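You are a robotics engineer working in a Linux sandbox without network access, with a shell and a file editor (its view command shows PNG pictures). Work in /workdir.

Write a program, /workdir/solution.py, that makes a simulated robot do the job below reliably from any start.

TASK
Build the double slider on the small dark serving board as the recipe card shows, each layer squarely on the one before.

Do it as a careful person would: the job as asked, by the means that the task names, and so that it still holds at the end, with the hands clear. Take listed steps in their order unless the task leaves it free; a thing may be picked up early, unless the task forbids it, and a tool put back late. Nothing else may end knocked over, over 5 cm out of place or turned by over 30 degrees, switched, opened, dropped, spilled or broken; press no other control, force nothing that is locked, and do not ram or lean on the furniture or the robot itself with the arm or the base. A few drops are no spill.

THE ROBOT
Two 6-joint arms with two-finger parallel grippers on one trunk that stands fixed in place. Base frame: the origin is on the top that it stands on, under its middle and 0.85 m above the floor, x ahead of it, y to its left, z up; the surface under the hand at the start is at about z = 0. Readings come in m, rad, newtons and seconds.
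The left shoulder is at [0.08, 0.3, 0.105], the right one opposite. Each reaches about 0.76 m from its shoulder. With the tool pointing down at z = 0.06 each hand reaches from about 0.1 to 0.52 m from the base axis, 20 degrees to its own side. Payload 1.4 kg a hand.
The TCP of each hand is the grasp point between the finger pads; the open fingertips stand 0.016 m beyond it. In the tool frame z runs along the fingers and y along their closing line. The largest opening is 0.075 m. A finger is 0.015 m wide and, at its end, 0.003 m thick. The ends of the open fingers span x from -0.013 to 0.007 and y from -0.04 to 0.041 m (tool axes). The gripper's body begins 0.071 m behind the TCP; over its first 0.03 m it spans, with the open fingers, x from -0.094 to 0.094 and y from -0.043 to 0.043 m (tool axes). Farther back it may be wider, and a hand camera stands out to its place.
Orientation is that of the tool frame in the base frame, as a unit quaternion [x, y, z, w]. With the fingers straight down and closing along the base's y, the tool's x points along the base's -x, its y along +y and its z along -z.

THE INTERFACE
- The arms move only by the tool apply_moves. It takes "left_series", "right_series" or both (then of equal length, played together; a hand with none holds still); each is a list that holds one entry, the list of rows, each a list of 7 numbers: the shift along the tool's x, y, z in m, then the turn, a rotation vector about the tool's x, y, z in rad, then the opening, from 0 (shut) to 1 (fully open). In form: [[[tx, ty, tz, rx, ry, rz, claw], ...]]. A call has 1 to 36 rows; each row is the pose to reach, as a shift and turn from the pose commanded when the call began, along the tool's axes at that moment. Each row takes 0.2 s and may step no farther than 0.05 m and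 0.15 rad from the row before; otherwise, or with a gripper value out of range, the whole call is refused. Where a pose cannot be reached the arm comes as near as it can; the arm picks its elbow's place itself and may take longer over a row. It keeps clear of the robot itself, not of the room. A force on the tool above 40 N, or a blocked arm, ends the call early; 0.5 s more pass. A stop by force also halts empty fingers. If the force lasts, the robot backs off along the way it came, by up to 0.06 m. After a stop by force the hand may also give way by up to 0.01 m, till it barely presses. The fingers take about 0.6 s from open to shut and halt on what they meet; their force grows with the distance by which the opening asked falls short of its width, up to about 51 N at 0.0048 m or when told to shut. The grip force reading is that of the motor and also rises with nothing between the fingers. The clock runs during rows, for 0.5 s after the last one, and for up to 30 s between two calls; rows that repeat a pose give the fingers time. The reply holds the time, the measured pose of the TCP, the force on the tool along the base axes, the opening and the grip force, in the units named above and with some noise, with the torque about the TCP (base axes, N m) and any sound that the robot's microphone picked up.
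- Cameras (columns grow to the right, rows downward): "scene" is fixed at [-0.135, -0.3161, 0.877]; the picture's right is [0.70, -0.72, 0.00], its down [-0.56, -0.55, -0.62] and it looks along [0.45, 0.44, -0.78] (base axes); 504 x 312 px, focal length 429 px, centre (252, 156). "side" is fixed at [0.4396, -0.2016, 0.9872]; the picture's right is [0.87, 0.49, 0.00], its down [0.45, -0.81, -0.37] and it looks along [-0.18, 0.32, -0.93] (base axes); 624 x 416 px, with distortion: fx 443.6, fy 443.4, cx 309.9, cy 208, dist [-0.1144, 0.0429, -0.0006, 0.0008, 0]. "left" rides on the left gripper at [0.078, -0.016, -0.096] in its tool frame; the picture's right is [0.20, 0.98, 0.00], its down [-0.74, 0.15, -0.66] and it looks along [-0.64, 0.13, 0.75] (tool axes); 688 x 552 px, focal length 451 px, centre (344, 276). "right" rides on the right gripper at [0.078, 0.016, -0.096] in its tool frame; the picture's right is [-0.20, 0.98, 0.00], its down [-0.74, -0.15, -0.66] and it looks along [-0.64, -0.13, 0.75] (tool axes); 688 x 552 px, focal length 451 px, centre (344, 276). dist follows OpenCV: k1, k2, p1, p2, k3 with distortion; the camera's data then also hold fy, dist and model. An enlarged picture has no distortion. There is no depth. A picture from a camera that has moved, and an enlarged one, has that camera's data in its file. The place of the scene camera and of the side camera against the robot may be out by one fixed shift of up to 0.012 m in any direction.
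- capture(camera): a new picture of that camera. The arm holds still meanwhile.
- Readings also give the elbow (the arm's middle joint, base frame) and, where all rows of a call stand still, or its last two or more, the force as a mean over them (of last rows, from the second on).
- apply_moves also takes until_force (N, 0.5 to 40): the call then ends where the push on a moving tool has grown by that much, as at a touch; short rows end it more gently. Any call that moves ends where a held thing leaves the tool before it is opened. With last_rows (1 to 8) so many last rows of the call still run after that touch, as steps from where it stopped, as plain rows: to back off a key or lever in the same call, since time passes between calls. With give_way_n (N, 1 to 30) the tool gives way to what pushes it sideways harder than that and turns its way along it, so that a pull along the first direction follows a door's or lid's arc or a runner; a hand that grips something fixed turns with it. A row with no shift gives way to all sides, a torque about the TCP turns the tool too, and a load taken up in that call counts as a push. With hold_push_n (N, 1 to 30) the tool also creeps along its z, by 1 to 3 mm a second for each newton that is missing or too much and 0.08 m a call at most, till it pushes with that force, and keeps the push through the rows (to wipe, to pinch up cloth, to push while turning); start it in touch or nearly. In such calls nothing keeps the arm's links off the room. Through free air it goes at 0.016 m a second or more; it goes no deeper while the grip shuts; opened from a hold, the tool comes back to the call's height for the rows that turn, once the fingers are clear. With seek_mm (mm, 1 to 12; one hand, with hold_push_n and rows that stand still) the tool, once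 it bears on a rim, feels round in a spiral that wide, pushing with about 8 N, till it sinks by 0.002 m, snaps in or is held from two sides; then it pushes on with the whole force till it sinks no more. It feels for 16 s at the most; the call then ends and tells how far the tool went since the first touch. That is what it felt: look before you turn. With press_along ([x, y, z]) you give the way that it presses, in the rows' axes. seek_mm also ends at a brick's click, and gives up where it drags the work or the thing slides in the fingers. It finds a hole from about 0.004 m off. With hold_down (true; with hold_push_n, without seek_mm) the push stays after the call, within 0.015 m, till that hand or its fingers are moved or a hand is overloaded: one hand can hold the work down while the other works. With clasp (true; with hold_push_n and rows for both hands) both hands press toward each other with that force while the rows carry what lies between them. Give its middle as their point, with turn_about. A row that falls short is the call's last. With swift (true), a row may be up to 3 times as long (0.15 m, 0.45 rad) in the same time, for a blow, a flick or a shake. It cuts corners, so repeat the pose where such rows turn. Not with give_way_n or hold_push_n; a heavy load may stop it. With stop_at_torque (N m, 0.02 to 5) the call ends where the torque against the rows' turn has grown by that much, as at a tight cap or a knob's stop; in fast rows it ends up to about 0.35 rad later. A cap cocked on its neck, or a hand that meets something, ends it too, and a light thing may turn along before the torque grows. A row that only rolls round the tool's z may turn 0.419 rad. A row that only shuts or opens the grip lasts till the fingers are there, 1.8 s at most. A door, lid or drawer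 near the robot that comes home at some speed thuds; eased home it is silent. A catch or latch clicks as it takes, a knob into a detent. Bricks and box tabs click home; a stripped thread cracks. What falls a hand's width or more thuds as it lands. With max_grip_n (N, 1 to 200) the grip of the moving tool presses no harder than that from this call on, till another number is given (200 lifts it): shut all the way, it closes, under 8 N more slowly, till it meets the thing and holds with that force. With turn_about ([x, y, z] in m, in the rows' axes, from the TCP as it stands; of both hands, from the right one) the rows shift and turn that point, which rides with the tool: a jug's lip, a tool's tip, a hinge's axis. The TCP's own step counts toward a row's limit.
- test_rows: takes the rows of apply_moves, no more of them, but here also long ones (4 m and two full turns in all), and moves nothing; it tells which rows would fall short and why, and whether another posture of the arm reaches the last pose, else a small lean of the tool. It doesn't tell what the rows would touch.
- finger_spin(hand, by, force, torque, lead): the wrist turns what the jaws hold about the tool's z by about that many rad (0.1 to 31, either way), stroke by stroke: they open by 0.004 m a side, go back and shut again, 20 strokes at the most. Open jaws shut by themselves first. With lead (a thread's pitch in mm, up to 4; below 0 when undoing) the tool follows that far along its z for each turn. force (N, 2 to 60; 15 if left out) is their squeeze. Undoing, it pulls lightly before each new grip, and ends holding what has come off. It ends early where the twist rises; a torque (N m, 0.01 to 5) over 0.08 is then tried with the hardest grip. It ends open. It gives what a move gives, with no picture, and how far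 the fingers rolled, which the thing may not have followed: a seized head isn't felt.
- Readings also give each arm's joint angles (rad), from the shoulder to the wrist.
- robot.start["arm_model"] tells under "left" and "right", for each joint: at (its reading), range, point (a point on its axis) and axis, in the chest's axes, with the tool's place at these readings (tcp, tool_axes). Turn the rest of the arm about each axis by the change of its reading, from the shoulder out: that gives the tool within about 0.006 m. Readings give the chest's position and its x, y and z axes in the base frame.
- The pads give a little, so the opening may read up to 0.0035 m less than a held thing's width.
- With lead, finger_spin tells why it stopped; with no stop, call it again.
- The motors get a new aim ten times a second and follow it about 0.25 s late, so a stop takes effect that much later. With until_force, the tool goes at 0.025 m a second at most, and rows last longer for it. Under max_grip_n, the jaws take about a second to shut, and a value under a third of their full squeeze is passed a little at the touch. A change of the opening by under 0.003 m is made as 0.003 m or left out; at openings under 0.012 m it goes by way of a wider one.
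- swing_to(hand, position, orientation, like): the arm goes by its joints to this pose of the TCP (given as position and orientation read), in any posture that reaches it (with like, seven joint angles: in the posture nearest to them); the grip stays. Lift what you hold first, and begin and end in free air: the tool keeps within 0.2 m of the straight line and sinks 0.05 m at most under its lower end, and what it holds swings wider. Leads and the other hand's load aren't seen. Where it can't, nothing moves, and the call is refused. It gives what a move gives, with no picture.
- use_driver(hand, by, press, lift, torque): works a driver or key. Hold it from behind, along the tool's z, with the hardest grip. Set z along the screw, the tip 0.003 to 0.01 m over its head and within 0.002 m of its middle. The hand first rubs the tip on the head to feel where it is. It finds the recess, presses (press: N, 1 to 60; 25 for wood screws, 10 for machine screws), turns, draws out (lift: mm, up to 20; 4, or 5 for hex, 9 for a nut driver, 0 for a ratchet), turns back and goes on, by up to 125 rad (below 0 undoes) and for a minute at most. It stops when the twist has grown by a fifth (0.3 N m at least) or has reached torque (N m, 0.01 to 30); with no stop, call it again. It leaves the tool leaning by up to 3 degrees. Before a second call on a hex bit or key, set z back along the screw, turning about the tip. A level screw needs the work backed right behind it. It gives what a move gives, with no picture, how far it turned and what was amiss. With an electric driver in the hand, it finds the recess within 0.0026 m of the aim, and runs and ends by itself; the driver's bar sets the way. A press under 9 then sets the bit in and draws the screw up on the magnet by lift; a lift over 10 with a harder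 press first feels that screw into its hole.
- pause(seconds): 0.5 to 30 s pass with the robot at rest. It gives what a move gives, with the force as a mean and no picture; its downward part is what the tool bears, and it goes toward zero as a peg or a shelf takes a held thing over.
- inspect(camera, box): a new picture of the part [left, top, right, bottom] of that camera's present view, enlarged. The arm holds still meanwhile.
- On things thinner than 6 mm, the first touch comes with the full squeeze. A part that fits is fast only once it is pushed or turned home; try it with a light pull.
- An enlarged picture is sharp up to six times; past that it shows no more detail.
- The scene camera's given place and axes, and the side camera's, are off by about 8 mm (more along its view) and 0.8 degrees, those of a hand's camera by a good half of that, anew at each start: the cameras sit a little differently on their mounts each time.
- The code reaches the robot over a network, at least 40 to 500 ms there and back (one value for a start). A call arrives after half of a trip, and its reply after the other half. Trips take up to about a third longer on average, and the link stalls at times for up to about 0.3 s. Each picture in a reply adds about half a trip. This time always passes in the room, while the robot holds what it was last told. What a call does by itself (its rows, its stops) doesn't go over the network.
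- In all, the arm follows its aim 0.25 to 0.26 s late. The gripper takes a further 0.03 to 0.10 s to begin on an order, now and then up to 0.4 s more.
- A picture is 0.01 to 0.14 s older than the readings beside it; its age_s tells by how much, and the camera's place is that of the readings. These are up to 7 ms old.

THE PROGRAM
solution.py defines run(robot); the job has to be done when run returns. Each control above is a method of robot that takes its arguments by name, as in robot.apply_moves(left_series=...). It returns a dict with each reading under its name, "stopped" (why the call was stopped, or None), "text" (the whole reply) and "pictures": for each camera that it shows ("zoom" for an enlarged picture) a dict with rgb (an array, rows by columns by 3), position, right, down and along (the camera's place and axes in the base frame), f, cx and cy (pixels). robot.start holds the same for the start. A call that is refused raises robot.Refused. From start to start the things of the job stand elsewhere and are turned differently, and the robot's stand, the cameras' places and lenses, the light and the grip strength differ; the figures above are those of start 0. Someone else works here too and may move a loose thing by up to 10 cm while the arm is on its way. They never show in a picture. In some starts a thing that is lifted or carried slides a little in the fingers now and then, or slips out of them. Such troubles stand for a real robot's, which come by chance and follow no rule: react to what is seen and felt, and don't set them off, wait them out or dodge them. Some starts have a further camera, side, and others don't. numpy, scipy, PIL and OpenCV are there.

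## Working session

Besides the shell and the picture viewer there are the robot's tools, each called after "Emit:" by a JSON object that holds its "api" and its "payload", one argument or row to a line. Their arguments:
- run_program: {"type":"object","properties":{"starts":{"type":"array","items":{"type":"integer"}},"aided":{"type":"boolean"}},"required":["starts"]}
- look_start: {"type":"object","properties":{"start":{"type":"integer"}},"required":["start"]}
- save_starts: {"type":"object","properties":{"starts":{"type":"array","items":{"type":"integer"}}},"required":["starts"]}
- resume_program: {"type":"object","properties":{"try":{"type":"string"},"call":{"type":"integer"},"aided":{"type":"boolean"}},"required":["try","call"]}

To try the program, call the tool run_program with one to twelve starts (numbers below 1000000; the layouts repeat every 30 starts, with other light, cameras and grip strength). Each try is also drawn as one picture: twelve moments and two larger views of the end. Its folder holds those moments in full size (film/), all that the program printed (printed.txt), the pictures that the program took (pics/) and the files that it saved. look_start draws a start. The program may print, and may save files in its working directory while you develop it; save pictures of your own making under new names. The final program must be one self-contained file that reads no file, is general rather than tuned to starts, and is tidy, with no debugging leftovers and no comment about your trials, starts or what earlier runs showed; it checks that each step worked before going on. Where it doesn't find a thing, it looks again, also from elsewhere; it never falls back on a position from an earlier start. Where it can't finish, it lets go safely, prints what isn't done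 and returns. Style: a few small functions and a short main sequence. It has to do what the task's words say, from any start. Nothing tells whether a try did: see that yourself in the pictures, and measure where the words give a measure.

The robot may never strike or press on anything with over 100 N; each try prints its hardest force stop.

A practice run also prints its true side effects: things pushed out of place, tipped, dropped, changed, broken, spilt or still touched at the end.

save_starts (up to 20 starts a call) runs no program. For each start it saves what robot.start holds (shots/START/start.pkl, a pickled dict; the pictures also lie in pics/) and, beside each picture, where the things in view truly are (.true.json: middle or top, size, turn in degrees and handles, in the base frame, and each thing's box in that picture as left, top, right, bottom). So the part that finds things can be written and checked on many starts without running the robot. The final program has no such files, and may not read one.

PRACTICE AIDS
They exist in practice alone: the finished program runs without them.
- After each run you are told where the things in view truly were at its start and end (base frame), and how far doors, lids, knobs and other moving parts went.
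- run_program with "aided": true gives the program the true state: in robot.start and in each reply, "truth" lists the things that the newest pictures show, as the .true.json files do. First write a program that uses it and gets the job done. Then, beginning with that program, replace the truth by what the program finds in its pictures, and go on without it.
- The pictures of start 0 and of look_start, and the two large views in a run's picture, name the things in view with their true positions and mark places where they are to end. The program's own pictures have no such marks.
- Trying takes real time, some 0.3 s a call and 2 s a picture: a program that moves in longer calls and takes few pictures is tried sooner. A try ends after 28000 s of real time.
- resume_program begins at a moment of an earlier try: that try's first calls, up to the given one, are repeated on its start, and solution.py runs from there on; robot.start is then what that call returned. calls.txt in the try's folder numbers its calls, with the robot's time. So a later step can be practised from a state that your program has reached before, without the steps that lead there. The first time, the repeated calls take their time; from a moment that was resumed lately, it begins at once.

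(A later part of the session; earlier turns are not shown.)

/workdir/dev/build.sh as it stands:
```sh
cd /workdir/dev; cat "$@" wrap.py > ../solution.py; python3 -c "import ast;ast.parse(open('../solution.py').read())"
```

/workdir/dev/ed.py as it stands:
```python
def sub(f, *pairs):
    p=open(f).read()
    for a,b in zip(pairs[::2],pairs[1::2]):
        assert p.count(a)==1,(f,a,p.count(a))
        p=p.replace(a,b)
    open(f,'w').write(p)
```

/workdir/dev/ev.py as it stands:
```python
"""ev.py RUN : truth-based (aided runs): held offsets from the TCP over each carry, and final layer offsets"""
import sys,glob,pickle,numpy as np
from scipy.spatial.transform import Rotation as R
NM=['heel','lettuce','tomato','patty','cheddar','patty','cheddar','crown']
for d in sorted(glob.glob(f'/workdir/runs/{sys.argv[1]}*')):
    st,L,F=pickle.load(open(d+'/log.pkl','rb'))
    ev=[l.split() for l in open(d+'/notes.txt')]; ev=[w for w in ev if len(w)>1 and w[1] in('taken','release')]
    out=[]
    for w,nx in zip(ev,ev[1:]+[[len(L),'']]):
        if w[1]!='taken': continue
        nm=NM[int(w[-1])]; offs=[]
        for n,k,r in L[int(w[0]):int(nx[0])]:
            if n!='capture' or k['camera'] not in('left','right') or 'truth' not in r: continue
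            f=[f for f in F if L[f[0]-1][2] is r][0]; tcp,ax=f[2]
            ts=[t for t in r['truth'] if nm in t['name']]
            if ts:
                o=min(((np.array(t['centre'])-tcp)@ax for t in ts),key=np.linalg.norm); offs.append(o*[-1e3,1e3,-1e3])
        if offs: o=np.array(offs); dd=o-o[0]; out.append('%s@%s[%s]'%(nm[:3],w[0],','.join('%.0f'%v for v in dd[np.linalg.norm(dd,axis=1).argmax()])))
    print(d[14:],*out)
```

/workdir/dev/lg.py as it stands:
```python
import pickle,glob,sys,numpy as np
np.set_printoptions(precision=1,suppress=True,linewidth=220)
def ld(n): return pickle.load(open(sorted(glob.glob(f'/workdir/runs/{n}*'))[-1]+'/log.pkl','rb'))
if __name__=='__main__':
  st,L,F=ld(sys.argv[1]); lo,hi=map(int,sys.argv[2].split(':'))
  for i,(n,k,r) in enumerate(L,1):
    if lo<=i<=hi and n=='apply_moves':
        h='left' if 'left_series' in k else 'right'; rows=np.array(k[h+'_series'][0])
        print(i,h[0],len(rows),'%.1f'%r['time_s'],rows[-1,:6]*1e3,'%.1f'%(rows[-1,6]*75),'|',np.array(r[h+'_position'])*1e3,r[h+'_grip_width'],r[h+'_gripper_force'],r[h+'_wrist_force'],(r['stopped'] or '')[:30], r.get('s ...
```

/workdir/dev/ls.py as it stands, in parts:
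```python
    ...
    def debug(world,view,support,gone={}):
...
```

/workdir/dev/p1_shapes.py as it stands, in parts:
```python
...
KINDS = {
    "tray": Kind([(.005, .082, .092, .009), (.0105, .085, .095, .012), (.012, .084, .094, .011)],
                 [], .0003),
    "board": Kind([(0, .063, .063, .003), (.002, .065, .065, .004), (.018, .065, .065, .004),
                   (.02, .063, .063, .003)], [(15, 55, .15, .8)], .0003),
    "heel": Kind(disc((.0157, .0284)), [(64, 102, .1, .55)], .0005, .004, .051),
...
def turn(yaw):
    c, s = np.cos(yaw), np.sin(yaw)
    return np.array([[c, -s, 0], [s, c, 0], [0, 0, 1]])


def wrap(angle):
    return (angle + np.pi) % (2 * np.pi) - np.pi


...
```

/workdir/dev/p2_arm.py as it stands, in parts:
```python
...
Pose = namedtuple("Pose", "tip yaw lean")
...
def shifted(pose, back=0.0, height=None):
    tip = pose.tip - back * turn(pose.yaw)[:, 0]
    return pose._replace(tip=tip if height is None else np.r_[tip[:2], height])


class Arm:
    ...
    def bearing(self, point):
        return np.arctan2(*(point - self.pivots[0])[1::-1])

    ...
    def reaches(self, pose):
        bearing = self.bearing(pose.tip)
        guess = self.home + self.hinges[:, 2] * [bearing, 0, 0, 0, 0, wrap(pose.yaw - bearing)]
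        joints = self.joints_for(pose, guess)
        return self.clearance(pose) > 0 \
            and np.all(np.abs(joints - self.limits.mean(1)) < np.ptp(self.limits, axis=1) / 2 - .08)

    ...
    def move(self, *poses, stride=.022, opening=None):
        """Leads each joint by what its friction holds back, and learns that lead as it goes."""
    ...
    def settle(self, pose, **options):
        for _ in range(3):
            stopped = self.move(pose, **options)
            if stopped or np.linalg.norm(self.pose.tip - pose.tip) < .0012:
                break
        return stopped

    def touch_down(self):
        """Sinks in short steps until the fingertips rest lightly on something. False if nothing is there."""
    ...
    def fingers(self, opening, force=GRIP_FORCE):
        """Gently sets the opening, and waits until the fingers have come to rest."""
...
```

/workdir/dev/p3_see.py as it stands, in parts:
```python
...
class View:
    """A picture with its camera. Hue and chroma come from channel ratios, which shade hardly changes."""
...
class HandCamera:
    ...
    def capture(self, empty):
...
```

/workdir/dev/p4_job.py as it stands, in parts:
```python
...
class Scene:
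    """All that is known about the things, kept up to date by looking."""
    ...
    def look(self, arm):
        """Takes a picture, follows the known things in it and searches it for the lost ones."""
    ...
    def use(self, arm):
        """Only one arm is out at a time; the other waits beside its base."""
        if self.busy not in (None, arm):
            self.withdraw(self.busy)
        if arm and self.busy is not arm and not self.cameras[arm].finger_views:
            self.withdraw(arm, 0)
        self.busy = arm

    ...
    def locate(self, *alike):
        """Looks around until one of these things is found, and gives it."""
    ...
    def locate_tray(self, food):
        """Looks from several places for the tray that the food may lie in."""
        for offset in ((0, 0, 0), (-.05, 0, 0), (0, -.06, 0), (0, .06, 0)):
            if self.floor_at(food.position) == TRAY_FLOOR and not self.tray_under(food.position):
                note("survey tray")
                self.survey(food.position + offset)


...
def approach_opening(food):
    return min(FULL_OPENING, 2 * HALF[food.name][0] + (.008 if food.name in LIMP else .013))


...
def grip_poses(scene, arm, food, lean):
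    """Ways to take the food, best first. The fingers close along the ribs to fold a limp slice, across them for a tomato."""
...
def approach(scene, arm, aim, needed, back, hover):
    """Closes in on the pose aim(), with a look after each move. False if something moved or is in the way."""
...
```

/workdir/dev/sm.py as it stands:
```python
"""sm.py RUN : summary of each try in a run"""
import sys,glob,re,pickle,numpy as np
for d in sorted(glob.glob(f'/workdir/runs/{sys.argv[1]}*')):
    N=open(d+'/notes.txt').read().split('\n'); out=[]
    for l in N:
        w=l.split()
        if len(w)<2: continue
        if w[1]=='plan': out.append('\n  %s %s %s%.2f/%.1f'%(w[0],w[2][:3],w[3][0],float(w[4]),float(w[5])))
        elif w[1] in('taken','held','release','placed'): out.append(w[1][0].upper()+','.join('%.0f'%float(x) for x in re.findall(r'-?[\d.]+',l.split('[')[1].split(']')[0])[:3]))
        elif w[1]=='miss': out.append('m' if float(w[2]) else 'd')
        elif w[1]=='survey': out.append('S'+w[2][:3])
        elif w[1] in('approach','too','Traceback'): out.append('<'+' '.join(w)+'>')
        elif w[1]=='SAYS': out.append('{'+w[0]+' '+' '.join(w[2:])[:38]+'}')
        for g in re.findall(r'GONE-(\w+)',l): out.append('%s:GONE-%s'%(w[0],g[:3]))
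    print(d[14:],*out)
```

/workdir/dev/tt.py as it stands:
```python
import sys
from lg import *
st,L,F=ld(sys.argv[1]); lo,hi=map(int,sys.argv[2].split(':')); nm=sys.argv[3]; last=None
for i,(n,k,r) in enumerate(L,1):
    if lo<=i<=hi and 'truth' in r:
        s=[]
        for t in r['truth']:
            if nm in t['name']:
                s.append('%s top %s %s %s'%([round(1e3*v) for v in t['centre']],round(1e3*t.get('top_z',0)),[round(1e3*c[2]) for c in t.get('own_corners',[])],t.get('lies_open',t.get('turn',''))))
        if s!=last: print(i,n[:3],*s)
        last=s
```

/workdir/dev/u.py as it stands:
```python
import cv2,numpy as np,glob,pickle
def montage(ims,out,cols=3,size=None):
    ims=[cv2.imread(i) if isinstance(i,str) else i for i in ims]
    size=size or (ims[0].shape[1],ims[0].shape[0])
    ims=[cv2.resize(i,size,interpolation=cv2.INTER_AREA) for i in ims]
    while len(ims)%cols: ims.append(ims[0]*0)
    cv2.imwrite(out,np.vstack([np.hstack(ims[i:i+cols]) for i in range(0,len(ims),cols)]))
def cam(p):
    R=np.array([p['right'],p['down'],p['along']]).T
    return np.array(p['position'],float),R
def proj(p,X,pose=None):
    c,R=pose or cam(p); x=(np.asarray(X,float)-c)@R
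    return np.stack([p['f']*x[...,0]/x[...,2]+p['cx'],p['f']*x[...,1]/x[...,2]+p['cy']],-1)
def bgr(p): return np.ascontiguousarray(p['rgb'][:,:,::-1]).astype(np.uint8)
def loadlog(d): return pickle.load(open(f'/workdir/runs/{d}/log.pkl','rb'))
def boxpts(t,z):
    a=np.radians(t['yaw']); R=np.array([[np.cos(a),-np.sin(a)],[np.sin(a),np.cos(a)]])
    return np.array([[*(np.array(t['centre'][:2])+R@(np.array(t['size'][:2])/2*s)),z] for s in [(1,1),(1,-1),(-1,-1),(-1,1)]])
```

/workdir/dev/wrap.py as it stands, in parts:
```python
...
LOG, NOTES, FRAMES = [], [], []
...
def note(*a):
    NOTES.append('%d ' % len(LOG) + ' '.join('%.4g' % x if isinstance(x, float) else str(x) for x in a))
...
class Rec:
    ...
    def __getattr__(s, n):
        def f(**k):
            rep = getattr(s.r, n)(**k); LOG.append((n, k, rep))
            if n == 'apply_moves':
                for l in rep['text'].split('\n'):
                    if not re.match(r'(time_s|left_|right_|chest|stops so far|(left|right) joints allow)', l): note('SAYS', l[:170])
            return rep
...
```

```bash
cd /workdir/dev && cp ../solution.py sol_026.py; python3 ev.py 026; python3 sm.py 026 | grep -E "start|let|GONE|<|\{" | cut -c1-260
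```

```text
026_start12 hee@13[-1,-4,-1] let@61[3,-3,-2] tom@89[2,-2,-0] pat@118[-0,-4,4] che@151[-1,-1,-2] pat@173[3,-1,-2] che@212[3,1,-4] cro@241[2,0,-2]
026_start13 hee@17[-2,-2,0] let@48[3,-11,-3] tom@72[7,-3,0] pat@98[-3,-4,3] che@125[-3,-1,-1] pat@148[-2,-2,-1] che@176[5,-11,-1] cro@212[-2,-2,-0]
026_start15 hee@18[-1,-1,-2] let@59[-7,0,-14] tom@96[4,2,-3] pat@150[-1,-1,2] che@178[-2,-1,-3] pat@207[-3,-0,3] che@235[-2,-3,-2] cro@285[-1,-1,-2]
026_start2 hee@19[-1,1,-3] let@50[-5,-9,-2] tom@73[6,-4,-1] pat@99[2,-0,-1] che@134[-2,4,-1] pat@164[0,-2,0] che@196[-3,-10,-1] cro@238[-0,-0,0]
026_start6 hee@19[-0,-6,-1] let@56[4,2,-1] tom@78[2,3,-1] pat@99[2,-3,-1] che@126[1,-1,-1] pat@149[3,-3,2] che@184[-1,-1,-3] cro@207[0,-2,-1]
026_start9 hee@21[1,3,-2] let@57[-6,1,-1] tom@84[3,1,-1] pat@112[-1,1,2] che@156[-7,-0,-2] pat@183[-3,1,-1] che@230[-9,1,-2] cro@271[-3,3,1]
026_start12 Shee 
  5 hee r0.00/0.0 m d T2,-0,-3 H0,-0,-3 m m m d R-0,-0,-1 P-0,-3,20 Slet 
  39 let l0.00/-1.4 m d d T1,0,-0 H1,0,0 m d R1,0,-0 P-4,1,35 
026_start13 Shee {3 head pan, tilt: [-0.255, 1.033]} {4 head pan, tilt: [-0.255, 1.033]} Sboa {8 head pan, tilt: [-0.255, 1.033]} 
  9 hee r0.00/0.0 {10 head pan, tilt: [-0.255, 1.033]} {11 head pan, tilt: [-0.255, 1.033]} {13 head pan, tilt: [-0.255, 1.033]} m {15 head pan, tilt: [-0.255, 1.033]} d {17 head pan, tilt: [-0.255, 1.033]} T2,-0,-2 {18 head pan, tilt: [-0.255, 1.033]} H-0,0,-
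  33 let r0.00/1.2 {34 head pan, tilt: [-0.255, 1.033]} {35 head pan, tilt: [-0.255, 1.033]} {37 head pan, tilt: [-0.255, 1.033]} {38 head pan, tilt: [-0.255, 1.033]} m {40 head pan, tilt: [-0.255, 1.033]} d {42 head pan, tilt: [-0.255, 1.033]} {43 head pan, t
  61 tom r0.00/-0.4 {62 head pan, tilt: [-0.255, 1.033]} {63 head pan, tilt: [-0.255, 1.033]} {65 head pan, tilt: [-0.255, 1.033]} m {67 head pan, tilt: [-0.255, 1.033]} {68 head pan, tilt: [-0.255, 1.033]} {69 head pan, tilt: [-0.255, 1.033]} d {71 head pan, 
  83 pat r0.00/0.0 {84 head pan, tilt: [-0.255, 1.033]} {85 head pan, tilt: [-0.255, 1.033]} {87 head pan, tilt: [-0.255, 1.033]} {88 head pan, tilt: [-0.255, 1.033]} {89 head pan, tilt: [-0.255, 1.033]} m {91 head pan, tilt: [-0.255, 1.033]} {92 head pan, til
  111 che r0.00/-1.6 {112 head pan, tilt: [-0.255, 1.033]} {113 head pan, tilt: [-0.255, 1.033]} {115 head pan, tilt: [-0.255, 1.033]} m {117 head pan, tilt: [-0.255, 1.033]} d {119 head pan, tilt: [-0.255, 1.033]} {120 head pan, tilt: [-0.255, 1.033]} {121 he
  136 pat r0.15/0.0 {137 head pan, tilt: [-0.255, 1.033]} {138 head pan, tilt: [-0.255, 1.033]} {139 head pan, tilt: [-0.255, 1.033]} {141 head pan, tilt: [-0.255, 1.033]} {142 head pan, tilt: [-0.255, 1.033]} {143 head pan, tilt: [-0.255, 1.033]} m {145 head 
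  162 che r0.00/1.5 {163 head pan, tilt: [-0.255, 1.033]} {164 head pan, tilt: [-0.255, 1.033]} {165 head pan, tilt: [-0.255, 1.033]} {167 head pan, tilt: [-0.255, 1.033]} m {169 head pan, tilt: [-0.255, 1.033]} d {171 head pan, tilt: [-0.255, 1.033]} {172 hea
  193 cro r0.05/0.0 {194 head pan, tilt: [-0.255, 1.033]} {195 head pan, tilt: [-0.255, 1.033]} {197 head pan, tilt: [-0.255, 1.033]} {198 head pan, tilt: [-0.255, 1.033]} 199:GONE-cro <199 approach broken 0.0352> Scro {200 head pan, tilt: [-0.255, 1.033]} 
  201 cro r0.05/0.0 {202 head pan, tilt: [-0.255, 1.033]} {203 head pan, tilt: [-0.255, 1.033]} {205 head pan, tilt: [-0.255, 1.033]} m {207 head pan, tilt: [-0.255, 1.033]} {208 head pan, tilt: [-0.255, 1.033]} {209 head pan, tilt: [-0.255, 1.033]} d {211 hea
026_start15 Shee Sboa 
  9 hee r0.00/0.1 m d T-1,0,-4 H-2,-0,-4 m d R-3,-0,-3 P-1,-0,20 Slet Stra 
  39 let l0.00/-1.4 m m m d T0,0,0 H0,0,-0 m 70:GONE-cro m m m d R0,0,-0 P-0,-3,36 
  221 che l0.05/-1.0 m d T-0,0,0 H-0,0,0 m m m d d m 268:GONE-cro d d R-0,-0,0 P2,-1,74 Scro 
026_start2 Shee 
  5 hee r0.00/0.0 m m d T2,0,-2 H-1,0,-2 m d R-0,0,-1 P-0,0,20 Slet 
  37 let r0.00/1.2 m d T0,-0,0 H0,0,0 m d R0,0,-0 P3,-1,35 
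  87 pat r0.05/0.0 m d T1,0,-2 H-2,-0,-2 m m 112:GONE-cro d R-2,-0,1 P0,0,45 
  148 pat r0.20/0.0 m m 163:GONE-cro d T1,-0,-3 H-1,0,-3 m m d R-3,0,-1 P0,-1,61 
  207 cro r0.05/0.0 m 218:GONE-cro <218 approach broken 0> Scro 
  220 cro r0.05/0.0 225:GONE-cro <225 approach broken 0.0352> Scro 
026_start6 Shee 
  5 hee r0.00/0.6 m m d T0,-0,-4 H-1,0,-4 m m d R-2,0,-4 P1,-1,20 Slet 
  39 let l0.00/-1.2 m m d T-0,0,-0 H-0,0,0 m d R-0,0,0 P1,-0,35 
026_start9 Shee Sboa 
  40 let l0.00/-1.0 m d T0,0,-0 H0,0,0 m 69:GONE-cro d R0,0,0 P-2,-3,35 
  209 che l0.00/-0.5 m m d T-0,0,0 H-0,-0,-0 m m d d R-0,-0,0 253:GONE-cro P0,-2,73 Scro 
```

```bash
cd /workdir/dev && sed -i 's/(time_s|left_|right_|chest|/(time_s|head pan|left_|right_|chest|/' wrap.py && cat > fm.py <<'E'
"""fm.py cols width RUN:n ... : montage of chosen debug frames"""
import sys,glob
from u import *
ims=[]
for a in sys.argv[3:]:
    r,ns=a.split(':'); fs=sorted(glob.glob(f'/workdir/runs/{r}/dbg/*.jpg'))
    for n in ns.split(','):
        sel=[f for f in fs if int(n.split('-')[0])<=int(f[-7:-4])<=int(n.split('-')[1])] if '-' in n else [min(fs,key=lambda x:abs(int(x[-7:-4])-int(n)))]
        for f in sel:
            im=cv2.imread(f)[:400]; cv2.putText(im,r.split('start')[-1]+':'+f[-7:-4],(5,390),0,1,(0,255,255),2); ims.append(im)
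c=int(sys.argv[1]); w=int(sys.argv[2])//c; montage(ims,'m.png',c,(w,int(w*400/688)))
E
python3 fm.py 4 1800 026_start15:55-90 026_start2:215,218,225 026_start12:72,76; python3 tt.py 026_start15 55:90 lettuce | cut -c1-70; grep -E "^(6[0-9]|7[0-9]|8[0-9]) " ../runs/026_start15/notes.txt | grep -E "look|fill" | cut -c1-100 | paste - - | cut -c1-130
```

```text
55 app [326, 155, 13] top 14 [13, 13, 13, 13] 1.0
58 app [328, 159, 28] top 48 [13, 26, 29, 16] 0.54
60 app [335, 185, 68] top 89 [53, 67, 70, 56] 0.58
61 cap [335, 185, 69] top 89 [53, 67, 70, 56] 0.5
62 app [346, -26, 73] top 98 [53, 77, 78, 58] 0.52
63 cap [346, -26, 73] top 98 [53, 77, 78, 58] 0.5
64 app [384, -69, 66] top 94 [44, 73, 74, 49] 0.49
65 app [383, -69, 67] top 96 [45, 75, 76, 50] 0.48
67 app [382, -69, 61] top 94 [36, 78, 76, 38] 0.39
68 app [383, -69, 61] top 94 [36, 78, 76, 38] 0.4
69 app [385, -71, 64] top 98 [40, 88, 84, 39] 0.3
71 app [383, -69, 62] top 95 [39, 89, 71, 36] 0.39
72 app [384, -70, 61] top 94 [39, 88, 69, 36] 0.36
73 app [385, -72, 64] top 98 [42, 92, 73, 39] 0.36
74 cap [385, -72, 65] top 98 [42, 92, 73, 39] 0.36
75 app [386, -72, 66] top 99 [44, 93, 74, 40] 0.34
76 app [386, -72, 73] top 106 [51, 101, 81, 47] 0.33
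77 app [384, -71, 65] top 98 [43, 92, 73, 39] 0.35
79 app [385, -71, 60] top 93 [39, 88, 65, 37] 0.39
80 app [386, -72, 63] top 96 [42, 91, 67, 40] 0.36
81 app [386, -73, 67] top 100 [45, 94, 71, 43] 0.34
83 app [396, -87, 36] top 39 [35, 30, 34, 37] 1.0
61     fill 0.9001	61   look l let 0.31/0.74 tom 0.97/1.00 che 0.69/0.34 che 0.72/0.48 tra 0.98/0.57
63     fill 1	63   look l let 0.22/0.67 cro 0.55/0.65 boa 0.96/0.67 tra 0.91/0.29
66     fill 1	66   look l let 0.22/0.67 hee 0.76/0.71 cro 0.42/0.42 boa 0.85/0.54 tra 0.94/0.21
70     fill 0.8824	70   look l let 0.16/0.72 hee 1.00/0.78 boa 0.82/0.51 tra 0.83/0.22 GONE-crown 0.39/0.45
74     fill 0.9996	74   look l let 0.37/0.72 hee 1.00/0.69 boa 0.82/0.54 tra 0.97/0.21
78     fill 0.9993	78   look l let 0.35/0.72 hee 0.91/0.69 boa 0.83/0.54 tra 0.91/0.21
82     fill 0.9964	82   look l let 0.21/0.72 hee 1.00/0.67 boa 0.81/0.54 tra 0.94/0.19
85     fill 0	85   look l let 0.47/1.00 boa 0.92/0.76 tra 0.89/0.12
88     fill 0	88   look l tom 0.95/1.00 boa 0.89/0.10 che 0.99/0.97 che 1.00/0.31 tra 0.96/0.71
```

View /workdir/dev/m.png

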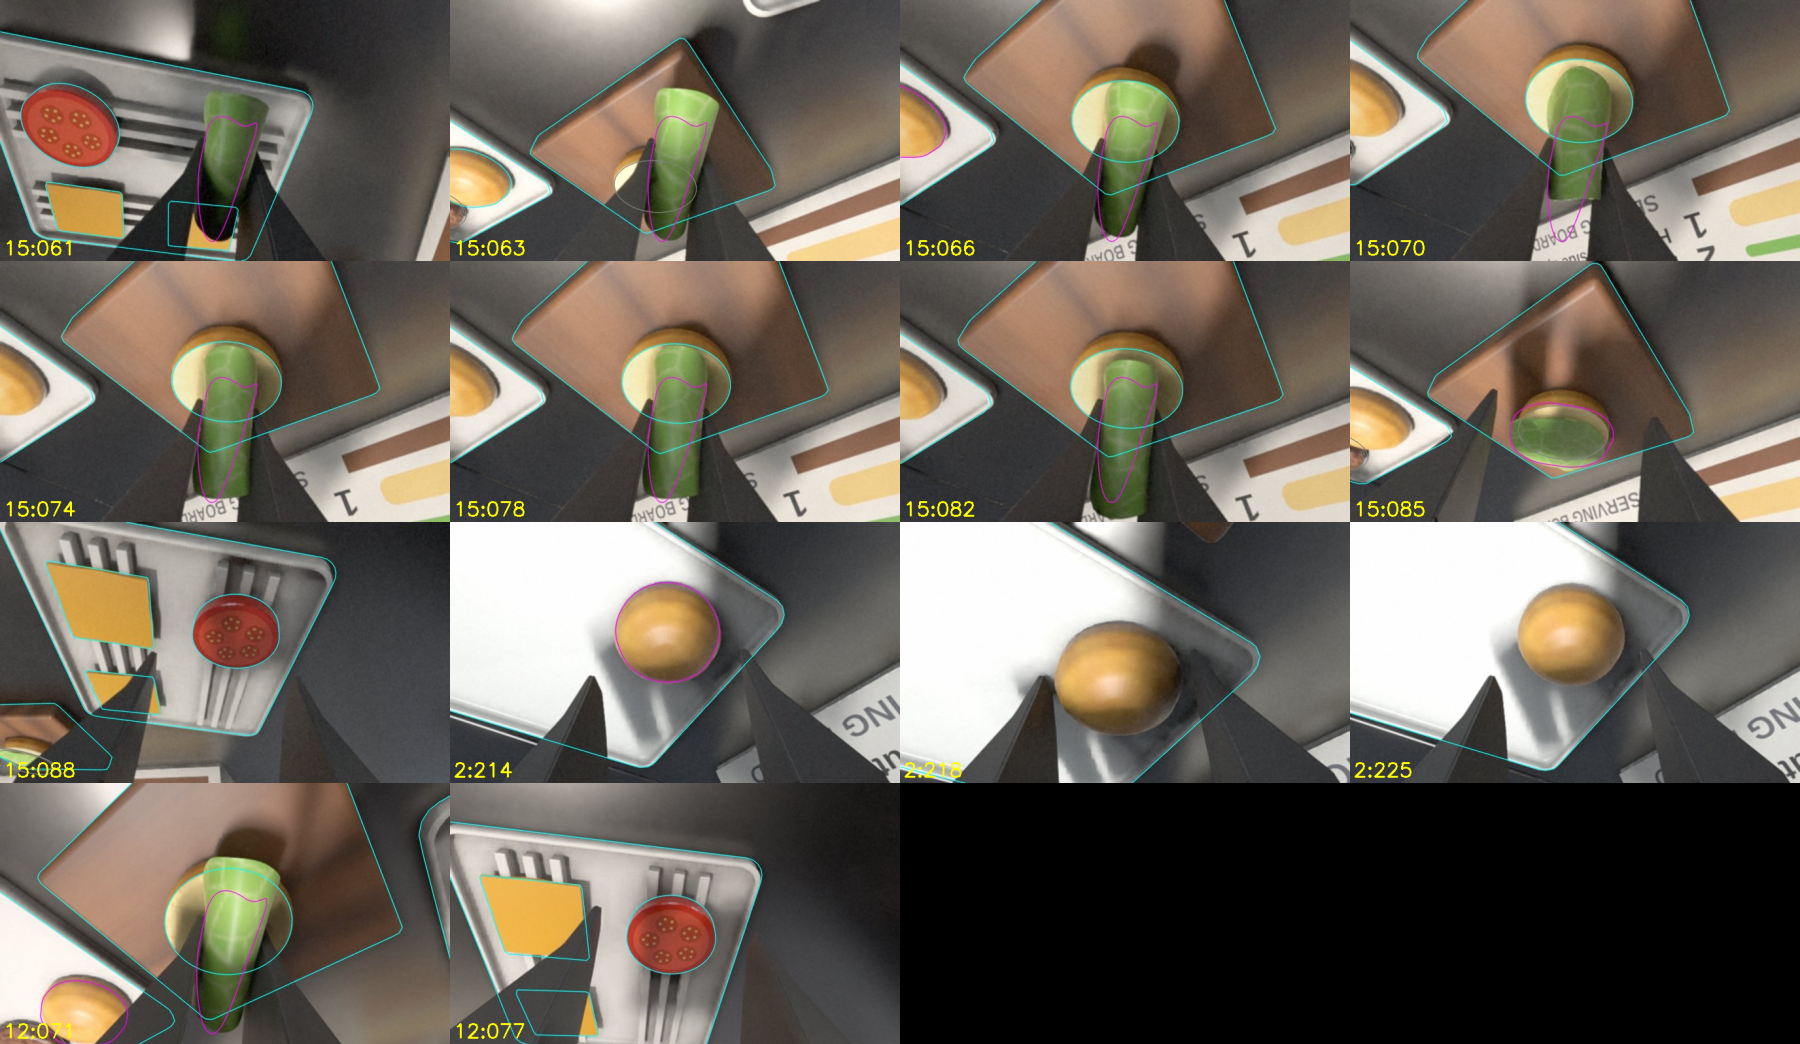

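```bash
cd /workdir/dev; python3 - <<'E'
from rp import *
st,L,F=ld('026_start2')
v=View(list(L[224][2]['pictures'].values())[0])
print('top', [(y,round(float(v.hue[y,338])), round(float(v.chroma[y,338]),2),int(v.rgb[y,338].mean())) for y in range(88,122,3)])
print('right', [(x,round(float(v.hue[172,x])), round(float(v.chroma[172,x]),2),int(v.rgb[172,x].mean())) for x in range(392,428,3)])
print('bottom', [(y,round(float(v.hue[y,345])), round(float(v.chroma[y,345]),2),int(v.rgb[y,345].mean())) for y in range(222,258,3)])
E
cat > x6.py <<'E'

def tr(robot, name, arm):
    t = sorted([t for t in LOG[-1][2]['truth'] if name in t['name']], key=lambda t: np.linalg.norm(np.array(t['centre']) - arm.pose.tip))
    if not t: return None
    t = t[0]; p = arm.pose; c = (np.array(t['own_corners']) - p.tip) @ turn(p.yaw) * 1e3
    f = c[np.argsort(c[:, 0])]; l = c[np.argsort(c[:, 1])]; d = f[2:].mean(0) - f[:2].mean(0)
    return 'c%s tilt %d roll %d' % (np.round((np.array(t['centre']) - p.tip) @ turn(p.yaw) * 1e3), np.degrees(np.arctan2(d[2], d[0])), (l[2:].mean(0) - l[:2].mean(0))[2])

def trial(scene, k, home, lean, back):
    robot, food = scene.robot, scene.foods[k]
    scene.locate(food); scene.locate_tray(food)
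    arm = min(scene.arms, key=lambda a: np.linalg.norm(a.pivots[0] - food.position))
    wide = approach_opening(food)
    scene.use(arm); arm.fingers(wide)
    pose = next(p for p in grip_poses(scene, arm, food, lean) if arm.reaches(p))
    aim = lambda: shifted(min(grip_poses(scene, arm, food, lean), key=lambda p: abs(wrap(p.yaw - pose.yaw))), back)
    ok = approach(scene, arm, aim, [food], .035, .012)
    at = aim(); home.setdefault(k, at.tip + back * turn(at.yaw)[:, 0]); T = lambda: tr(robot, food.name, arm)
    touched = arm.touch_down(); z = arm.pose.tip[2]
    arm.fingers(KINDS[food.name].grip, 10); a = T()
    food.lost = True
    arm.move(shifted(at, height=.06), stride=.008); b = T()
    br = arm.bearing(at.tip) + .5 * np.sign(arm.pivots[0, 1])
    for h in (.06, .05, .07, .055):
        arm.move(Pose(np.r_[arm.pivots[0, :2] + (.33 + h) * turn(br)[:2, 0], h], br, .3), stride=.018)
    debug(scene, scene.cameras[arm].capture(False), {}); c = T()
    arm.move(shifted(at, height=.06), stride=.018)
    arm.settle(shifted(at._replace(tip=np.r_[home[k][:2], z + .005]), back), stride=.008); d = T()
    arm.fingers(wide); e = T()
    arm.move(shifted(arm.pose, height=.03), shifted(at, .03, .06), stride=.01); note('X', food.name[:3], lean, back, ok, touched, '| closed', a, '| lift', b, '| lean', c, '| back', d, '| left', e)
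    scene.look(arm)

def run(robot):
    scene = Scene(robot); home = {}
    scene.locate(scene.foods[1]); scene.locate(scene.foods[4])
    for k, lean, back in ((1, .3, 0), (1, .15, .003), (1, 0, .005), (1, .3, .003), (1, 0, 0), (4, .3, 0), (4, .15, .003), (4, 0, .004)):
        trial(scene, k, home, lean, back)
E
sh build.sh p1_shapes.py p2_arm.py p3_see.py p4_job.py x6.py
```

```text
top [(88, -32, 0.01, 248), (91, -90, 0.0, 223), (94, 25, 0.01, 123), (97, 42, 0.19, 97), (100, 43, 0.27, 95), (103, 48, 0.42, 92), (106, 57, 0.63, 100), (109, 58, 0.73, 110), (112, 60, 0.79, 112), (115, 61, 0.8, 114), (118, 60, 0.76, 116), (121, 62, 0.84, 115)]
right [(392, 58, 0.69, 62), (395, 55, 0.65, 58), (398, 55, 0.63, 52), (401, 53, 0.56, 50), (404, 52, 0.53, 49), (407, 48, 0.51, 50), (410, 51, 0.43, 53), (413, 46, 0.4, 54), (416, 51, 0.41, 54), (419, 50, 0.27, 55), (422, -22, 0.05, 17), (425, 127, 0.02, 25)]
bottom [(222, 64, 0.73, 67), (225, 63, 0.72, 59), (228, 62, 0.68, 51), (231, 60, 0.69, 44), (234, 57, 0.62, 44), (237, 57, 0.64, 42), (240, 53, 0.58, 42), (243, 51, 0.55, 43), (246, 49, 0.34, 56), (249, 46, 0.15, 71), (252, -79, 0.03, 70), (255, -115, 0.04, 69)]
```

Emit:
{"api": "run_program", "payload": {
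  "starts": [15,2],
  "aided": true
}}

```text
start 15: the program ran to its end; ended at 454 s after 221 calls; force stops 0; side effects: none; picture: runs/027_start15/film.png
truly, at the start (base frame, m): slider heel middle [0.227, -0.211, 0.012]; lettuce leaf middle [0.326, 0.155, 0.013], its own corners [[0.31, 0.186, 0.013], [0.295, 0.138, 0.013], [0.341, 0.125, 0.013], [0.356, 0.171, 0.013]], 100% lying open; tomato slice middle [0.24, 0.181, 0.017]; slider patty middle [0.227, -0.291, 0.011]; slider patty middle [0.318, -0.288, 0.01]; cheddar slice middle [0.216, 0.105, 0.013], its own corners [[0.199, 0.138, 0.013], [0.183, 0.088, 0.013], [0.234, 0.072, 0.013], [0.25, 0.123, 0.013]], 100% lying open; cheddar slice middle [0.302, 0.078, 0.013], its own corners [[0.282, 0.11, 0.013], [0.27, 0.059, 0.013], [0.322, 0.046, 0.013], [0.334, 0.098, 0.013]], 100% lying open; slider crown middle [0.317, -0.212, 0.015]; serving board middle [0.39, -0.076, 0.01], turned -1.0 degrees; bun tray middle [0.271, -0.25, 0.006], turned -91.0 degrees; garnish tray middle [0.271, 0.13, 0.006], turned -107.0 degrees; recipe card middle [0.606, -0.069, 0.133], turned -82.0 degrees
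truly, at the end (base frame, m): slider heel middle [0.227, -0.211, 0.012]; lettuce leaf middle [0.386, 0.192, 0.007], its own corners [[0.389, 0.226, 0.001], [0.353, 0.195, 0.014], [0.382, 0.16, 0.007], [0.419, 0.19, 0.001]], 100% lying open; tomato slice middle [0.232, 0.181, 0.017]; slider patty middle [0.227, -0.291, 0.011]; slider patty middle [0.318, -0.288, 0.01]; cheddar slice middle [0.21, 0.103, 0.013], its own corners [[0.192, 0.136, 0.013], [0.178, 0.084, 0.013], [0.229, 0.071, 0.013], [0.243, 0.122, 0.013]], 100% lying open; cheddar slice middle [0.297, 0.08, 0.013], its own corners [[0.276, 0.111, 0.013], [0.267, 0.059, 0.013], [0.319, 0.049, 0.013], [0.329, 0.101, 0.013]], 100% lying open; slider crown middle [0.317, -0.212, 0.015]; serving board middle [0.39, -0.076, 0.01], turned -1.0 degrees; bun tray middle [0.271, -0.25, 0.006], turned -91.0 degrees; garnish tray middle [0.264, 0.13, 0.006], turned -105.0 degrees; recipe card middle [0.606, -0.069, 0.133], turned -82.0 degrees
Traceback (most recent call last):
  File "solution.py", line 1130, in run
    try: _run(Rec(robot))
         ~~~~^^^^^^^^^^^^
  File "solution.py", line 1095, in run
    trial(scene, k, home, lean, back)
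    ~~~~~^^^^^^^^^^^^^^^^^^^^^^^^^^^^
  File "solution.py", line 1069, in trial
    scene.locate(food); scene.locate_tray(food)
    ~~~~~~~~~~~~^^^^^^
  File "solution.py", line 847, in locate
    raise GiveUp("I cannot find the " + name)
<run_path>.GiveUp: I cannot find the lettuce

start 2: the program ran to its end; ended at 553 s after 267 calls; force stops 0; side effects: none; picture: runs/027_start2/film.png
truly, at the start (base frame, m): slider heel middle [0.418, -0.369, 0.012]; lettuce leaf middle [0.2, -0.036, 0.013], its own corners [[0.165, -0.034, 0.013], [0.199, -0.071, 0.013], [0.233, -0.038, 0.013], [0.201, -0.002, 0.013]], 100% lying open; tomato slice middle [0.133, -0.096, 0.017]; slider patty middle [0.479, -0.421, 0.011]; slider patty middle [0.537, -0.351, 0.01]; cheddar slice middle [0.187, -0.156, 0.013], its own corners [[0.15, -0.154, 0.013], [0.185, -0.193, 0.013], [0.225, -0.157, 0.013], [0.189, -0.118, 0.013]], 100% lying open; cheddar slice middle [0.254, -0.095, 0.013], its own corners [[0.216, -0.096, 0.013], [0.255, -0.132, 0.013], [0.291, -0.094, 0.013], [0.253, -0.057, 0.013]], 100% lying open; slider crown middle [0.479, -0.301, 0.015]; serving board middle [0.334, -0.26, 0.01], turned -45.0 degrees; bun tray middle [0.478, -0.361, 0.006], turned -42.0 degrees; recipe card middle [0.58, -0.063, 0.133], turned -53.0 degrees; garnish tray middle [0.193, -0.096, 0.006], turned -48.0 degrees
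truly, at the end (base frame, m): slider heel middle [0.418, -0.369, 0.012]; lettuce leaf middle [0.321, -0.042, 0.002], its own corners [[0.288, -0.055, 0.001], [0.309, -0.009, 0.002], [0.352, -0.029, 0.003], [0.333, -0.074, 0.003]], 100% lying open; tomato slice middle [0.134, -0.096, 0.017]; slider patty middle [0.479, -0.421, 0.011]; slider patty middle [0.537, -0.351, 0.01]; cheddar slice middle [0.188, -0.155, 0.013], its own corners [[0.151, -0.153, 0.013], [0.186, -0.193, 0.013], [0.226, -0.158, 0.013], [0.191, -0.118, 0.013]], 100% lying open; cheddar slice middle [0.254, -0.094, 0.013], its own corners [[0.217, -0.095, 0.013], [0.255, -0.132, 0.013], [0.292, -0.094, 0.013], [0.253, -0.056, 0.013]], 100% lying open; slider crown middle [0.479, -0.301, 0.015]; serving board middle [0.334, -0.26, 0.01], turned -45.0 degrees; garnish tray middle [0.194, -0.095, 0.006], turned -48.0 degrees; bun tray middle [0.478, -0.361, 0.006], turned -42.0 degrees; recipe card middle [0.58, -0.063, 0.133], turned -53.0 degrees
```

```bash
cd /workdir/dev && for s in 15 2; do grep -E " X |touch|SAYS" ../runs/027_start$s/notes.txt | sed 's/  */ /g; s/\. / /g; s/\.\]/]/g; s/\[ /[/g' | cut -c1-250; done
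```

```text
22 touch [17.6 16.8 15.5 15.1 13.6 13.5 13.4] 6.5
34 X let 0.3 0 True True | closed c[-3 -3 14] tilt -8 roll 1 | lift c[-3 -3 13] tilt -10 roll 0 | lean c[0 5 12] tilt -14 roll 1 | back c[-2 -3 12] tilt -17 roll 2 | left c[-6 -3 -5] tilt 0 roll 0
51 touch [16 14.9 14 13 12.2 12.1 12 ] 8.7
62 X let 0.15 0.003 True True | closed c[0 -2 14] tilt -15 roll 3 | lift c[5 -1 -15] tilt -85 roll -1 | lean c[-101 -137 -40] tilt 0 roll 0 | back c[-13 9 -4] tilt 0 roll 0 | left c[-13 9 -2] tilt 0 roll 0
83 touch [15.3 14.3 13.5 13.4 13.3] 6.7
86 SAYS stopped in row 2 (left hand): the held thing left the tool; the commanded pose is now the measured one
97 X let 0 0.005 True True | closed c[3 -2 14] tilt -6 roll -2 | lift c[7 -4 -17] tilt -69 roll -2 | lean c[-102 -148 -38] tilt 0 roll 0 | back c[-15 15 -6] tilt 0 roll 0 | left c[-15 17 -5] tilt 0 roll 0
110 touch [16.8 16.8 14.9 13.4 12.9 12.9] 4.9
111 SAYS stopped in row 2 (left hand): the held thing left the tool; the commanded pose is now the measured one
122 X let 0.3 0.003 True True | closed c[-3 -5 14] tilt -7 roll 1 | lift c[-0 -7 -16] tilt 73 roll -2 | lean c[-73 -132 -43] tilt -16 roll 4 | back c[-44 37 -8] tilt 16 roll -4 | left c[-58 42 -11] tilt 13 roll -3
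19 touch [18.3 16.6 15.8 14.7 13.9 13.5 13.4] 5.4
32 X let 0.3 0 True True | closed c[-4 6 14] tilt -9 roll -2 | lift c[-2 9 13] tilt -8 roll -1 | lean c[-3 1 14] tilt -13 roll 0 | back c[-1 8 12] tilt -17 roll -1 | left c[-5 7 -5] tilt 0 roll 0
47 touch [17.5 16.1 15.3 14.9 13.3 12.2 11.7 11.6] 6.3
59 X let 0.15 0.003 True True | closed c[-1 5 15] tilt -1 roll -2 | lift c[0 6 15] tilt -1 roll -1 | lean c[-3 -1 16] tilt 6 roll 0 | back c[0 5 13] tilt -3 roll -2 | left c[-0 6 -3] tilt 0 roll 0
73 touch [15.7 14.6 13.6 12.4 12.3 12.2] 6.2
85 X let 0 0.005 True True | closed c[4 5 15] tilt -11 roll -2 | lift c[5 5 15] tilt -11 roll -1 | lean c[-2 0 17] tilt 3 roll -1 | back c[8 6 13] tilt -16 roll -2 | left c[3 6 -4] tilt 0 roll 0
99 touch [17.7 16.4 15.7 14.7 13.6 13.3 13.2] 5.6
110 X let 0.3 0.003 True True | closed c[1 5 14] tilt -8 roll -1 | lift c[3 7 13] tilt -10 roll -1 | lean c[-25 68 -54] tilt 0 roll -1 | back c[-90 -79 -16] tilt -1 roll 0 | left c[-89 -79 -14] tilt -1 roll 0
181 X let 0 0 False False | closed c[27 -6 -44] tilt 0 roll -1 | lift c[-8 -9 -60] tilt 0 roll -1 | lean c[-57 166 -50] tilt 1 roll 0 | back c[25 -119 -51] tilt 0 roll -1 | left c[24 -119 -50] tilt 0 roll -1
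199 touch [18.7 17.1 16.8 15.4 14.3 12.9 12.1 12 11.9] 6.9
210 X che 0.3 0 True True | closed c[4 2 13] tilt -4 roll 0 | lift c[6 3 12] tilt -6 roll 1 | lean c[-0 5 9] tilt -11 roll 3 | back c[6 2 11] tilt -11 roll 2 | left c[3 2 -2] tilt 0 roll 0
227 touch [18.1 17 15.8 14.9 13.7 12 11.6 11.4] 5.1
239 X che 0.15 0.003 True True | closed c[6 4 14] tilt -2 roll 0 | lift c[6 4 13] tilt -3 roll 0 | lean c[0 5 12] tilt 4 roll 0 | back c[7 4 12] tilt -4 roll 0 | left c[5 3 -4] tilt 0 roll 0
255 touch [16.4 15 13.9 12.8 12.3 12.2] 6.2
266 X che 0 0.004 True True | closed c[7 4 13] tilt -2 roll 0 | lift c[7 5 12] tilt -3 roll 2 | lean c[-1 3 11] tilt 13 roll 2 | back c[6 3 12] tilt -2 roll 1 | left c[5 3 -3] tilt 0 roll 0
```

```bash
cd /workdir/dev; grep -E "X  left" ../runs/022_start7/notes.txt | cut -d'|' -f2; python3 - <<'E'
from ed import sub
sub('x6.py',"def trial(scene, k, home, lean, back):","def trial(scene, k, home, lean, gap, back=0):",
"arm.fingers(KINDS[food.name].grip, 10); a = T()","arm.fingers(gap, 10); a = '%.1f ' % (arm.width * 1e3) + T()",
"lean, back, ok, touched,","lean, gap, ok and touched,",
"return 'c%s tilt %d roll %d' % (","return 'top%d %s c%s tilt %d roll %d' % (round(t['top_z'] * 1e3), t['lies_open'], ",
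"'| back', d, ","",
"for k, lean, back in ((1, .3, 0), (1, .15, .003), (1, 0, .005), (1, .3, .003), (1, 0, 0), (4, .3, 0), (4, .15, .003), (4, 0, .004)):\n        trial(scene, k, home, lean, back)",
"for k, lean, gap in ((1, .15, .020), (1, .15, .017), (1, .15, .0135), (1, .15, .020), (4, .15, .022), (4, .15, .019), (4, .15, .016)):\n        trial(scene, k, home, lean, gap)")
E
sh build.sh p1_shapes.py p2_arm.py p3_see.py p4_job.py x6.py
```

```text
 [318, 184, 13] top 14 [13, 13, 12, 13] 1.0
 [229, 104, 13] top 13 [13, 13, 13, 13] 1.0
 [320, 180, 13] top 16 [13, 12, 12, 13] 1.0
 [230, 102, 13] top 14 [13, 13, 13, 13] 1.0
 [322, 182, 14] top 18 [13, 12, 12, 13] 1.0
 [229, 102, 14] top 16 [13, 13, 13, 13] 1.0
```

Emit:
{"api": "run_program", "payload": {
  "starts": [15,2],
  "aided": true
}}

```text
start 15: the program ran to its end; ended at 403 s after 188 calls; force stops 0; side effects: none; picture: runs/028_start15/film.png
truly, at the start (base frame, m): slider heel middle [0.227, -0.211, 0.012]; lettuce leaf middle [0.326, 0.155, 0.013], its own corners [[0.31, 0.186, 0.013], [0.295, 0.138, 0.013], [0.341, 0.125, 0.013], [0.356, 0.171, 0.013]], 100% lying open; tomato slice middle [0.24, 0.181, 0.017]; slider patty middle [0.227, -0.291, 0.011]; slider patty middle [0.318, -0.288, 0.01]; cheddar slice middle [0.216, 0.105, 0.013], its own corners [[0.199, 0.138, 0.013], [0.183, 0.088, 0.013], [0.234, 0.072, 0.013], [0.25, 0.123, 0.013]], 100% lying open; cheddar slice middle [0.302, 0.078, 0.013], its own corners [[0.282, 0.11, 0.013], [0.27, 0.059, 0.013], [0.322, 0.046, 0.013], [0.334, 0.098, 0.013]], 100% lying open; slider crown middle [0.317, -0.212, 0.015]; serving board middle [0.39, -0.076, 0.01], turned -1.0 degrees; bun tray middle [0.271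, -0.25, 0.006], turned -91.0 degrees; garnish tray middle [0.271, 0.13, 0.006], turned -107.0 degrees; recipe card middle [0.606, -0.069, 0.133], turned -82.0 degrees
truly, at the end (base frame, m): slider heel middle [0.227, -0.211, 0.012]; lettuce leaf middle [0.338, 0.172, 0.015], its own corners [[0.325, 0.204, 0.013], [0.308, 0.157, 0.013], [0.35, 0.142, 0.013], [0.367, 0.188, 0.013]], 100% lying open; tomato slice middle [0.237, 0.183, 0.017]; slider patty middle [0.227, -0.291, 0.011]; slider patty middle [0.318, -0.288, 0.01]; cheddar slice middle [0.213, 0.107, 0.014], its own corners [[0.193, 0.138, 0.013], [0.182, 0.087, 0.013], [0.233, 0.075, 0.013], [0.245, 0.127, 0.012]], 100% lying open; cheddar slice middle [0.299, 0.08, 0.013], its own corners [[0.279, 0.111, 0.013], [0.267, 0.06, 0.013], [0.319, 0.048, 0.013], [0.331, 0.1, 0.013]], 100% lying open; slider crown middle [0.317, -0.212, 0.015]; serving board middle [0.39, -0.076, 0.01], turned -1.0 degrees; garnish tray middle [0.268, 0.131, 0.006], turned -107.0 degrees; bun tray middle [0.271, -0.25, 0.006], turned -91.0 degrees; recipe card middle [0.606, -0.069, 0.133], turned -82.0 degrees

start 2: the program ran to its end; ended at 409 s after 197 calls; force stops 0; side effects: none; picture: runs/028_start2/film.png
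truly, at the start (base frame, m): slider heel middle [0.418, -0.369, 0.012]; lettuce leaf middle [0.2, -0.036, 0.013], its own corners [[0.165, -0.034, 0.013], [0.199, -0.071, 0.013], [0.233, -0.038, 0.013], [0.201, -0.002, 0.013]], 100% lying open; tomato slice middle [0.133, -0.096, 0.017]; slider patty middle [0.479, -0.421, 0.011]; slider patty middle [0.537, -0.351, 0.01]; cheddar slice middle [0.187, -0.156, 0.013], its own corners [[0.15, -0.154, 0.013], [0.185, -0.193, 0.013], [0.225, -0.157, 0.013], [0.189, -0.118, 0.013]], 100% lying open; cheddar slice middle [0.254, -0.095, 0.013], its own corners [[0.216, -0.096, 0.013], [0.255, -0.132, 0.013], [0.291, -0.094, 0.013], [0.253, -0.057, 0.013]], 100% lying open; slider crown middle [0.479, -0.301, 0.015]; serving board middle [0.334, -0.26, 0.01], turned -45.0 degrees; bun tray middle [0.478, -0.361, 0.006], turned -42.0 degrees; recipe card middle [0.58, -0.063, 0.133], turned -53.0 degrees; garnish tray middle [0.193, -0.096, 0.006], turned -48.0 degrees
truly, at the end (base frame, m): slider heel middle [0.418, -0.369, 0.012]; lettuce leaf middle [0.228, -0.031, 0.015], its own corners [[0.198, -0.018, 0.013], [0.222, -0.063, 0.013], [0.257, -0.042, 0.009], [0.229, -0.002, 0.01]], 97% lying open; tomato slice middle [0.134, -0.096, 0.017]; slider patty middle [0.479, -0.421, 0.011]; slider patty middle [0.537, -0.351, 0.01]; cheddar slice middle [0.191, -0.153, 0.014], its own corners [[0.154, -0.152, 0.013], [0.19, -0.19, 0.013], [0.229, -0.154, 0.013], [0.192, -0.116, 0.013]], 100% lying open; cheddar slice middle [0.255, -0.094, 0.013], its own corners [[0.217, -0.095, 0.013], [0.255, -0.131, 0.013], [0.292, -0.093, 0.013], [0.254, -0.056, 0.013]], 100% lying open; slider crown middle [0.479, -0.301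, 0.015]; serving board middle [0.334, -0.26, 0.01], turned -45.0 degrees; garnish tray middle [0.194, -0.094, 0.006], turned -48.0 degrees; bun tray middle [0.478, -0.361, 0.006], turned -42.0 degrees; recipe card middle [0.58, -0.063, 0.133], turned -53.0 degrees
```

```bash
cd /workdir/dev && for s in 15 2; do grep -E " X " ../runs/028_start$s/notes.txt | sed 's/  */ /g; s/\. / /g; s/\.\]/]/g; s/\[ /[/g; s/ roll//g; s/ tilt//g' | cut -c1-250; done
```

```text
34 X let 0.15 0.02 True | closed 18.4 top43 0.49 c[-2 -3 16] 4 1 | lift top87 0.5 c[-0 -3 14] 4 1 | lean top87 0.45 c[-8 1 15] 14 1 | left top16 1.0 c[-0 -6 -3] 0 0
58 X let 0.15 0.017 True | closed 15.7 top44 0.45 c[1 -4 12] -6 2 | lift top89 0.43 c[-1 -3 12] -7 1 | lean top80 0.43 c[-7 -0 11] 2 1 | left top18 1.0 c[-0 -5 -5] 0 0
82 X let 0.15 0.0135 True | closed 12.2 top44 0.35 c[-0 -3 12] -5 1 | lift top87 0.36 c[-2 -3 12] -5 1 | lean top81 0.39 c[-8 2 11] 4 2 | left top22 1.0 c[-3 -3 -4] 1 1
110 X let 0.15 0.02 True | closed 20.3 top40 0.54 c[1 -3 13] 0 1 | lift top75 0.29 c[11 -0 -18] -75 0 | lean top21 1.0 c[-107 -131 -38] 0 0 | left top20 1.0 c[-21 3 -3] 0 0
136 X che 0.15 0.022 True | closed 20.2 top37 0.51 c[4 -2 11] -3 0 | lift top86 0.48 c[4 -3 12] -4 -1 | lean top75 0.5 c[-5 1 10] 1 -1 | left top15 1.0 c[2 -3 -5] 0 0
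161 X che 0.15 0.019 True | closed 17.3 top39 0.43 c[2 -4 14] -2 -3 | lift top86 0.42 c[2 -5 14] -2 -3 | lean top79 0.45 c[-9 3 12] 6 -3 | left top16 1.0 c[1 -2 -3] 0 0
187 X che 0.15 0.016 True | closed 15.7 top38 0.41 c[1 -6 11] 0 -2 | lift top84 0.39 c[1 -6 11] 0 -2 | lean top79 0.41 c[-11 1 9] 10 -1 | left top17 1.0 c[1 -7 -3] 0 0
32 X let 0.15 0.02 True | closed 18.6 top44 0.47 c[-5 7 15] -8 -1 | lift top91 0.48 c[-3 7 15] -9 0 | lean top84 0.5 c[-6 -1 15] 2 -2 | left top16 1.0 c[-5 6 -2] 0 0
57 X let 0.15 0.017 True | closed 16.0 top44 0.44 c[-4 6 15] -7 -1 | lift top91 0.43 c[-4 7 14] -7 -2 | lean top85 0.44 c[-6 -2 15] 4 -2 | left top18 1.0 c[-3 6 -4] 0 0
84 X let 0.15 0.0135 True | closed 11.8 top44 0.34 c[-6 5 14] -5 -2 | lift top90 0.36 c[-5 7 14] -5 -1 | lean top85 0.35 c[-6 -0 14] 4 -1 | left top21 1.0 c[-5 5 -2] 0 0
113 X let 0.15 0.02 True | closed 18.6 top44 0.46 c[-4 6 15] -6 -2 | lift top75 0.27 c[3 2 -18] -78 -2 | lean top25 1.0 c[-100 124 -40] 0 5 | left top32 0.7 c[-24 -31 1] 0 2
143 X che 0.15 0.022 True | closed 22.8 top36 0.52 c[-4 6 12] -4 0 | lift top85 0.49 c[-3 7 12] -4 0 | lean top76 0.54 c[-4 -7 11] 2 1 | left top15 1.0 c[-5 6 -4] 0 0
171 X che 0.15 0.019 True | closed 18.2 top37 0.46 c[-4 5 12] -3 0 | lift top84 0.44 c[-4 6 12] -4 0 | lean top76 0.45 c[-4 -8 9] 5 1 | left top15 1.0 c[-5 4 -3] 0 0
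196 X che 0.15 0.016 True | closed 15.6 top38 0.42 c[-5 5 13] -1 2 | lift top86 0.41 c[-4 6 12] 0 2 | lean top77 0.4 c[-6 -8 9] 11 2 | left top17 1.0 c[-4 3 -2] 0 0
```

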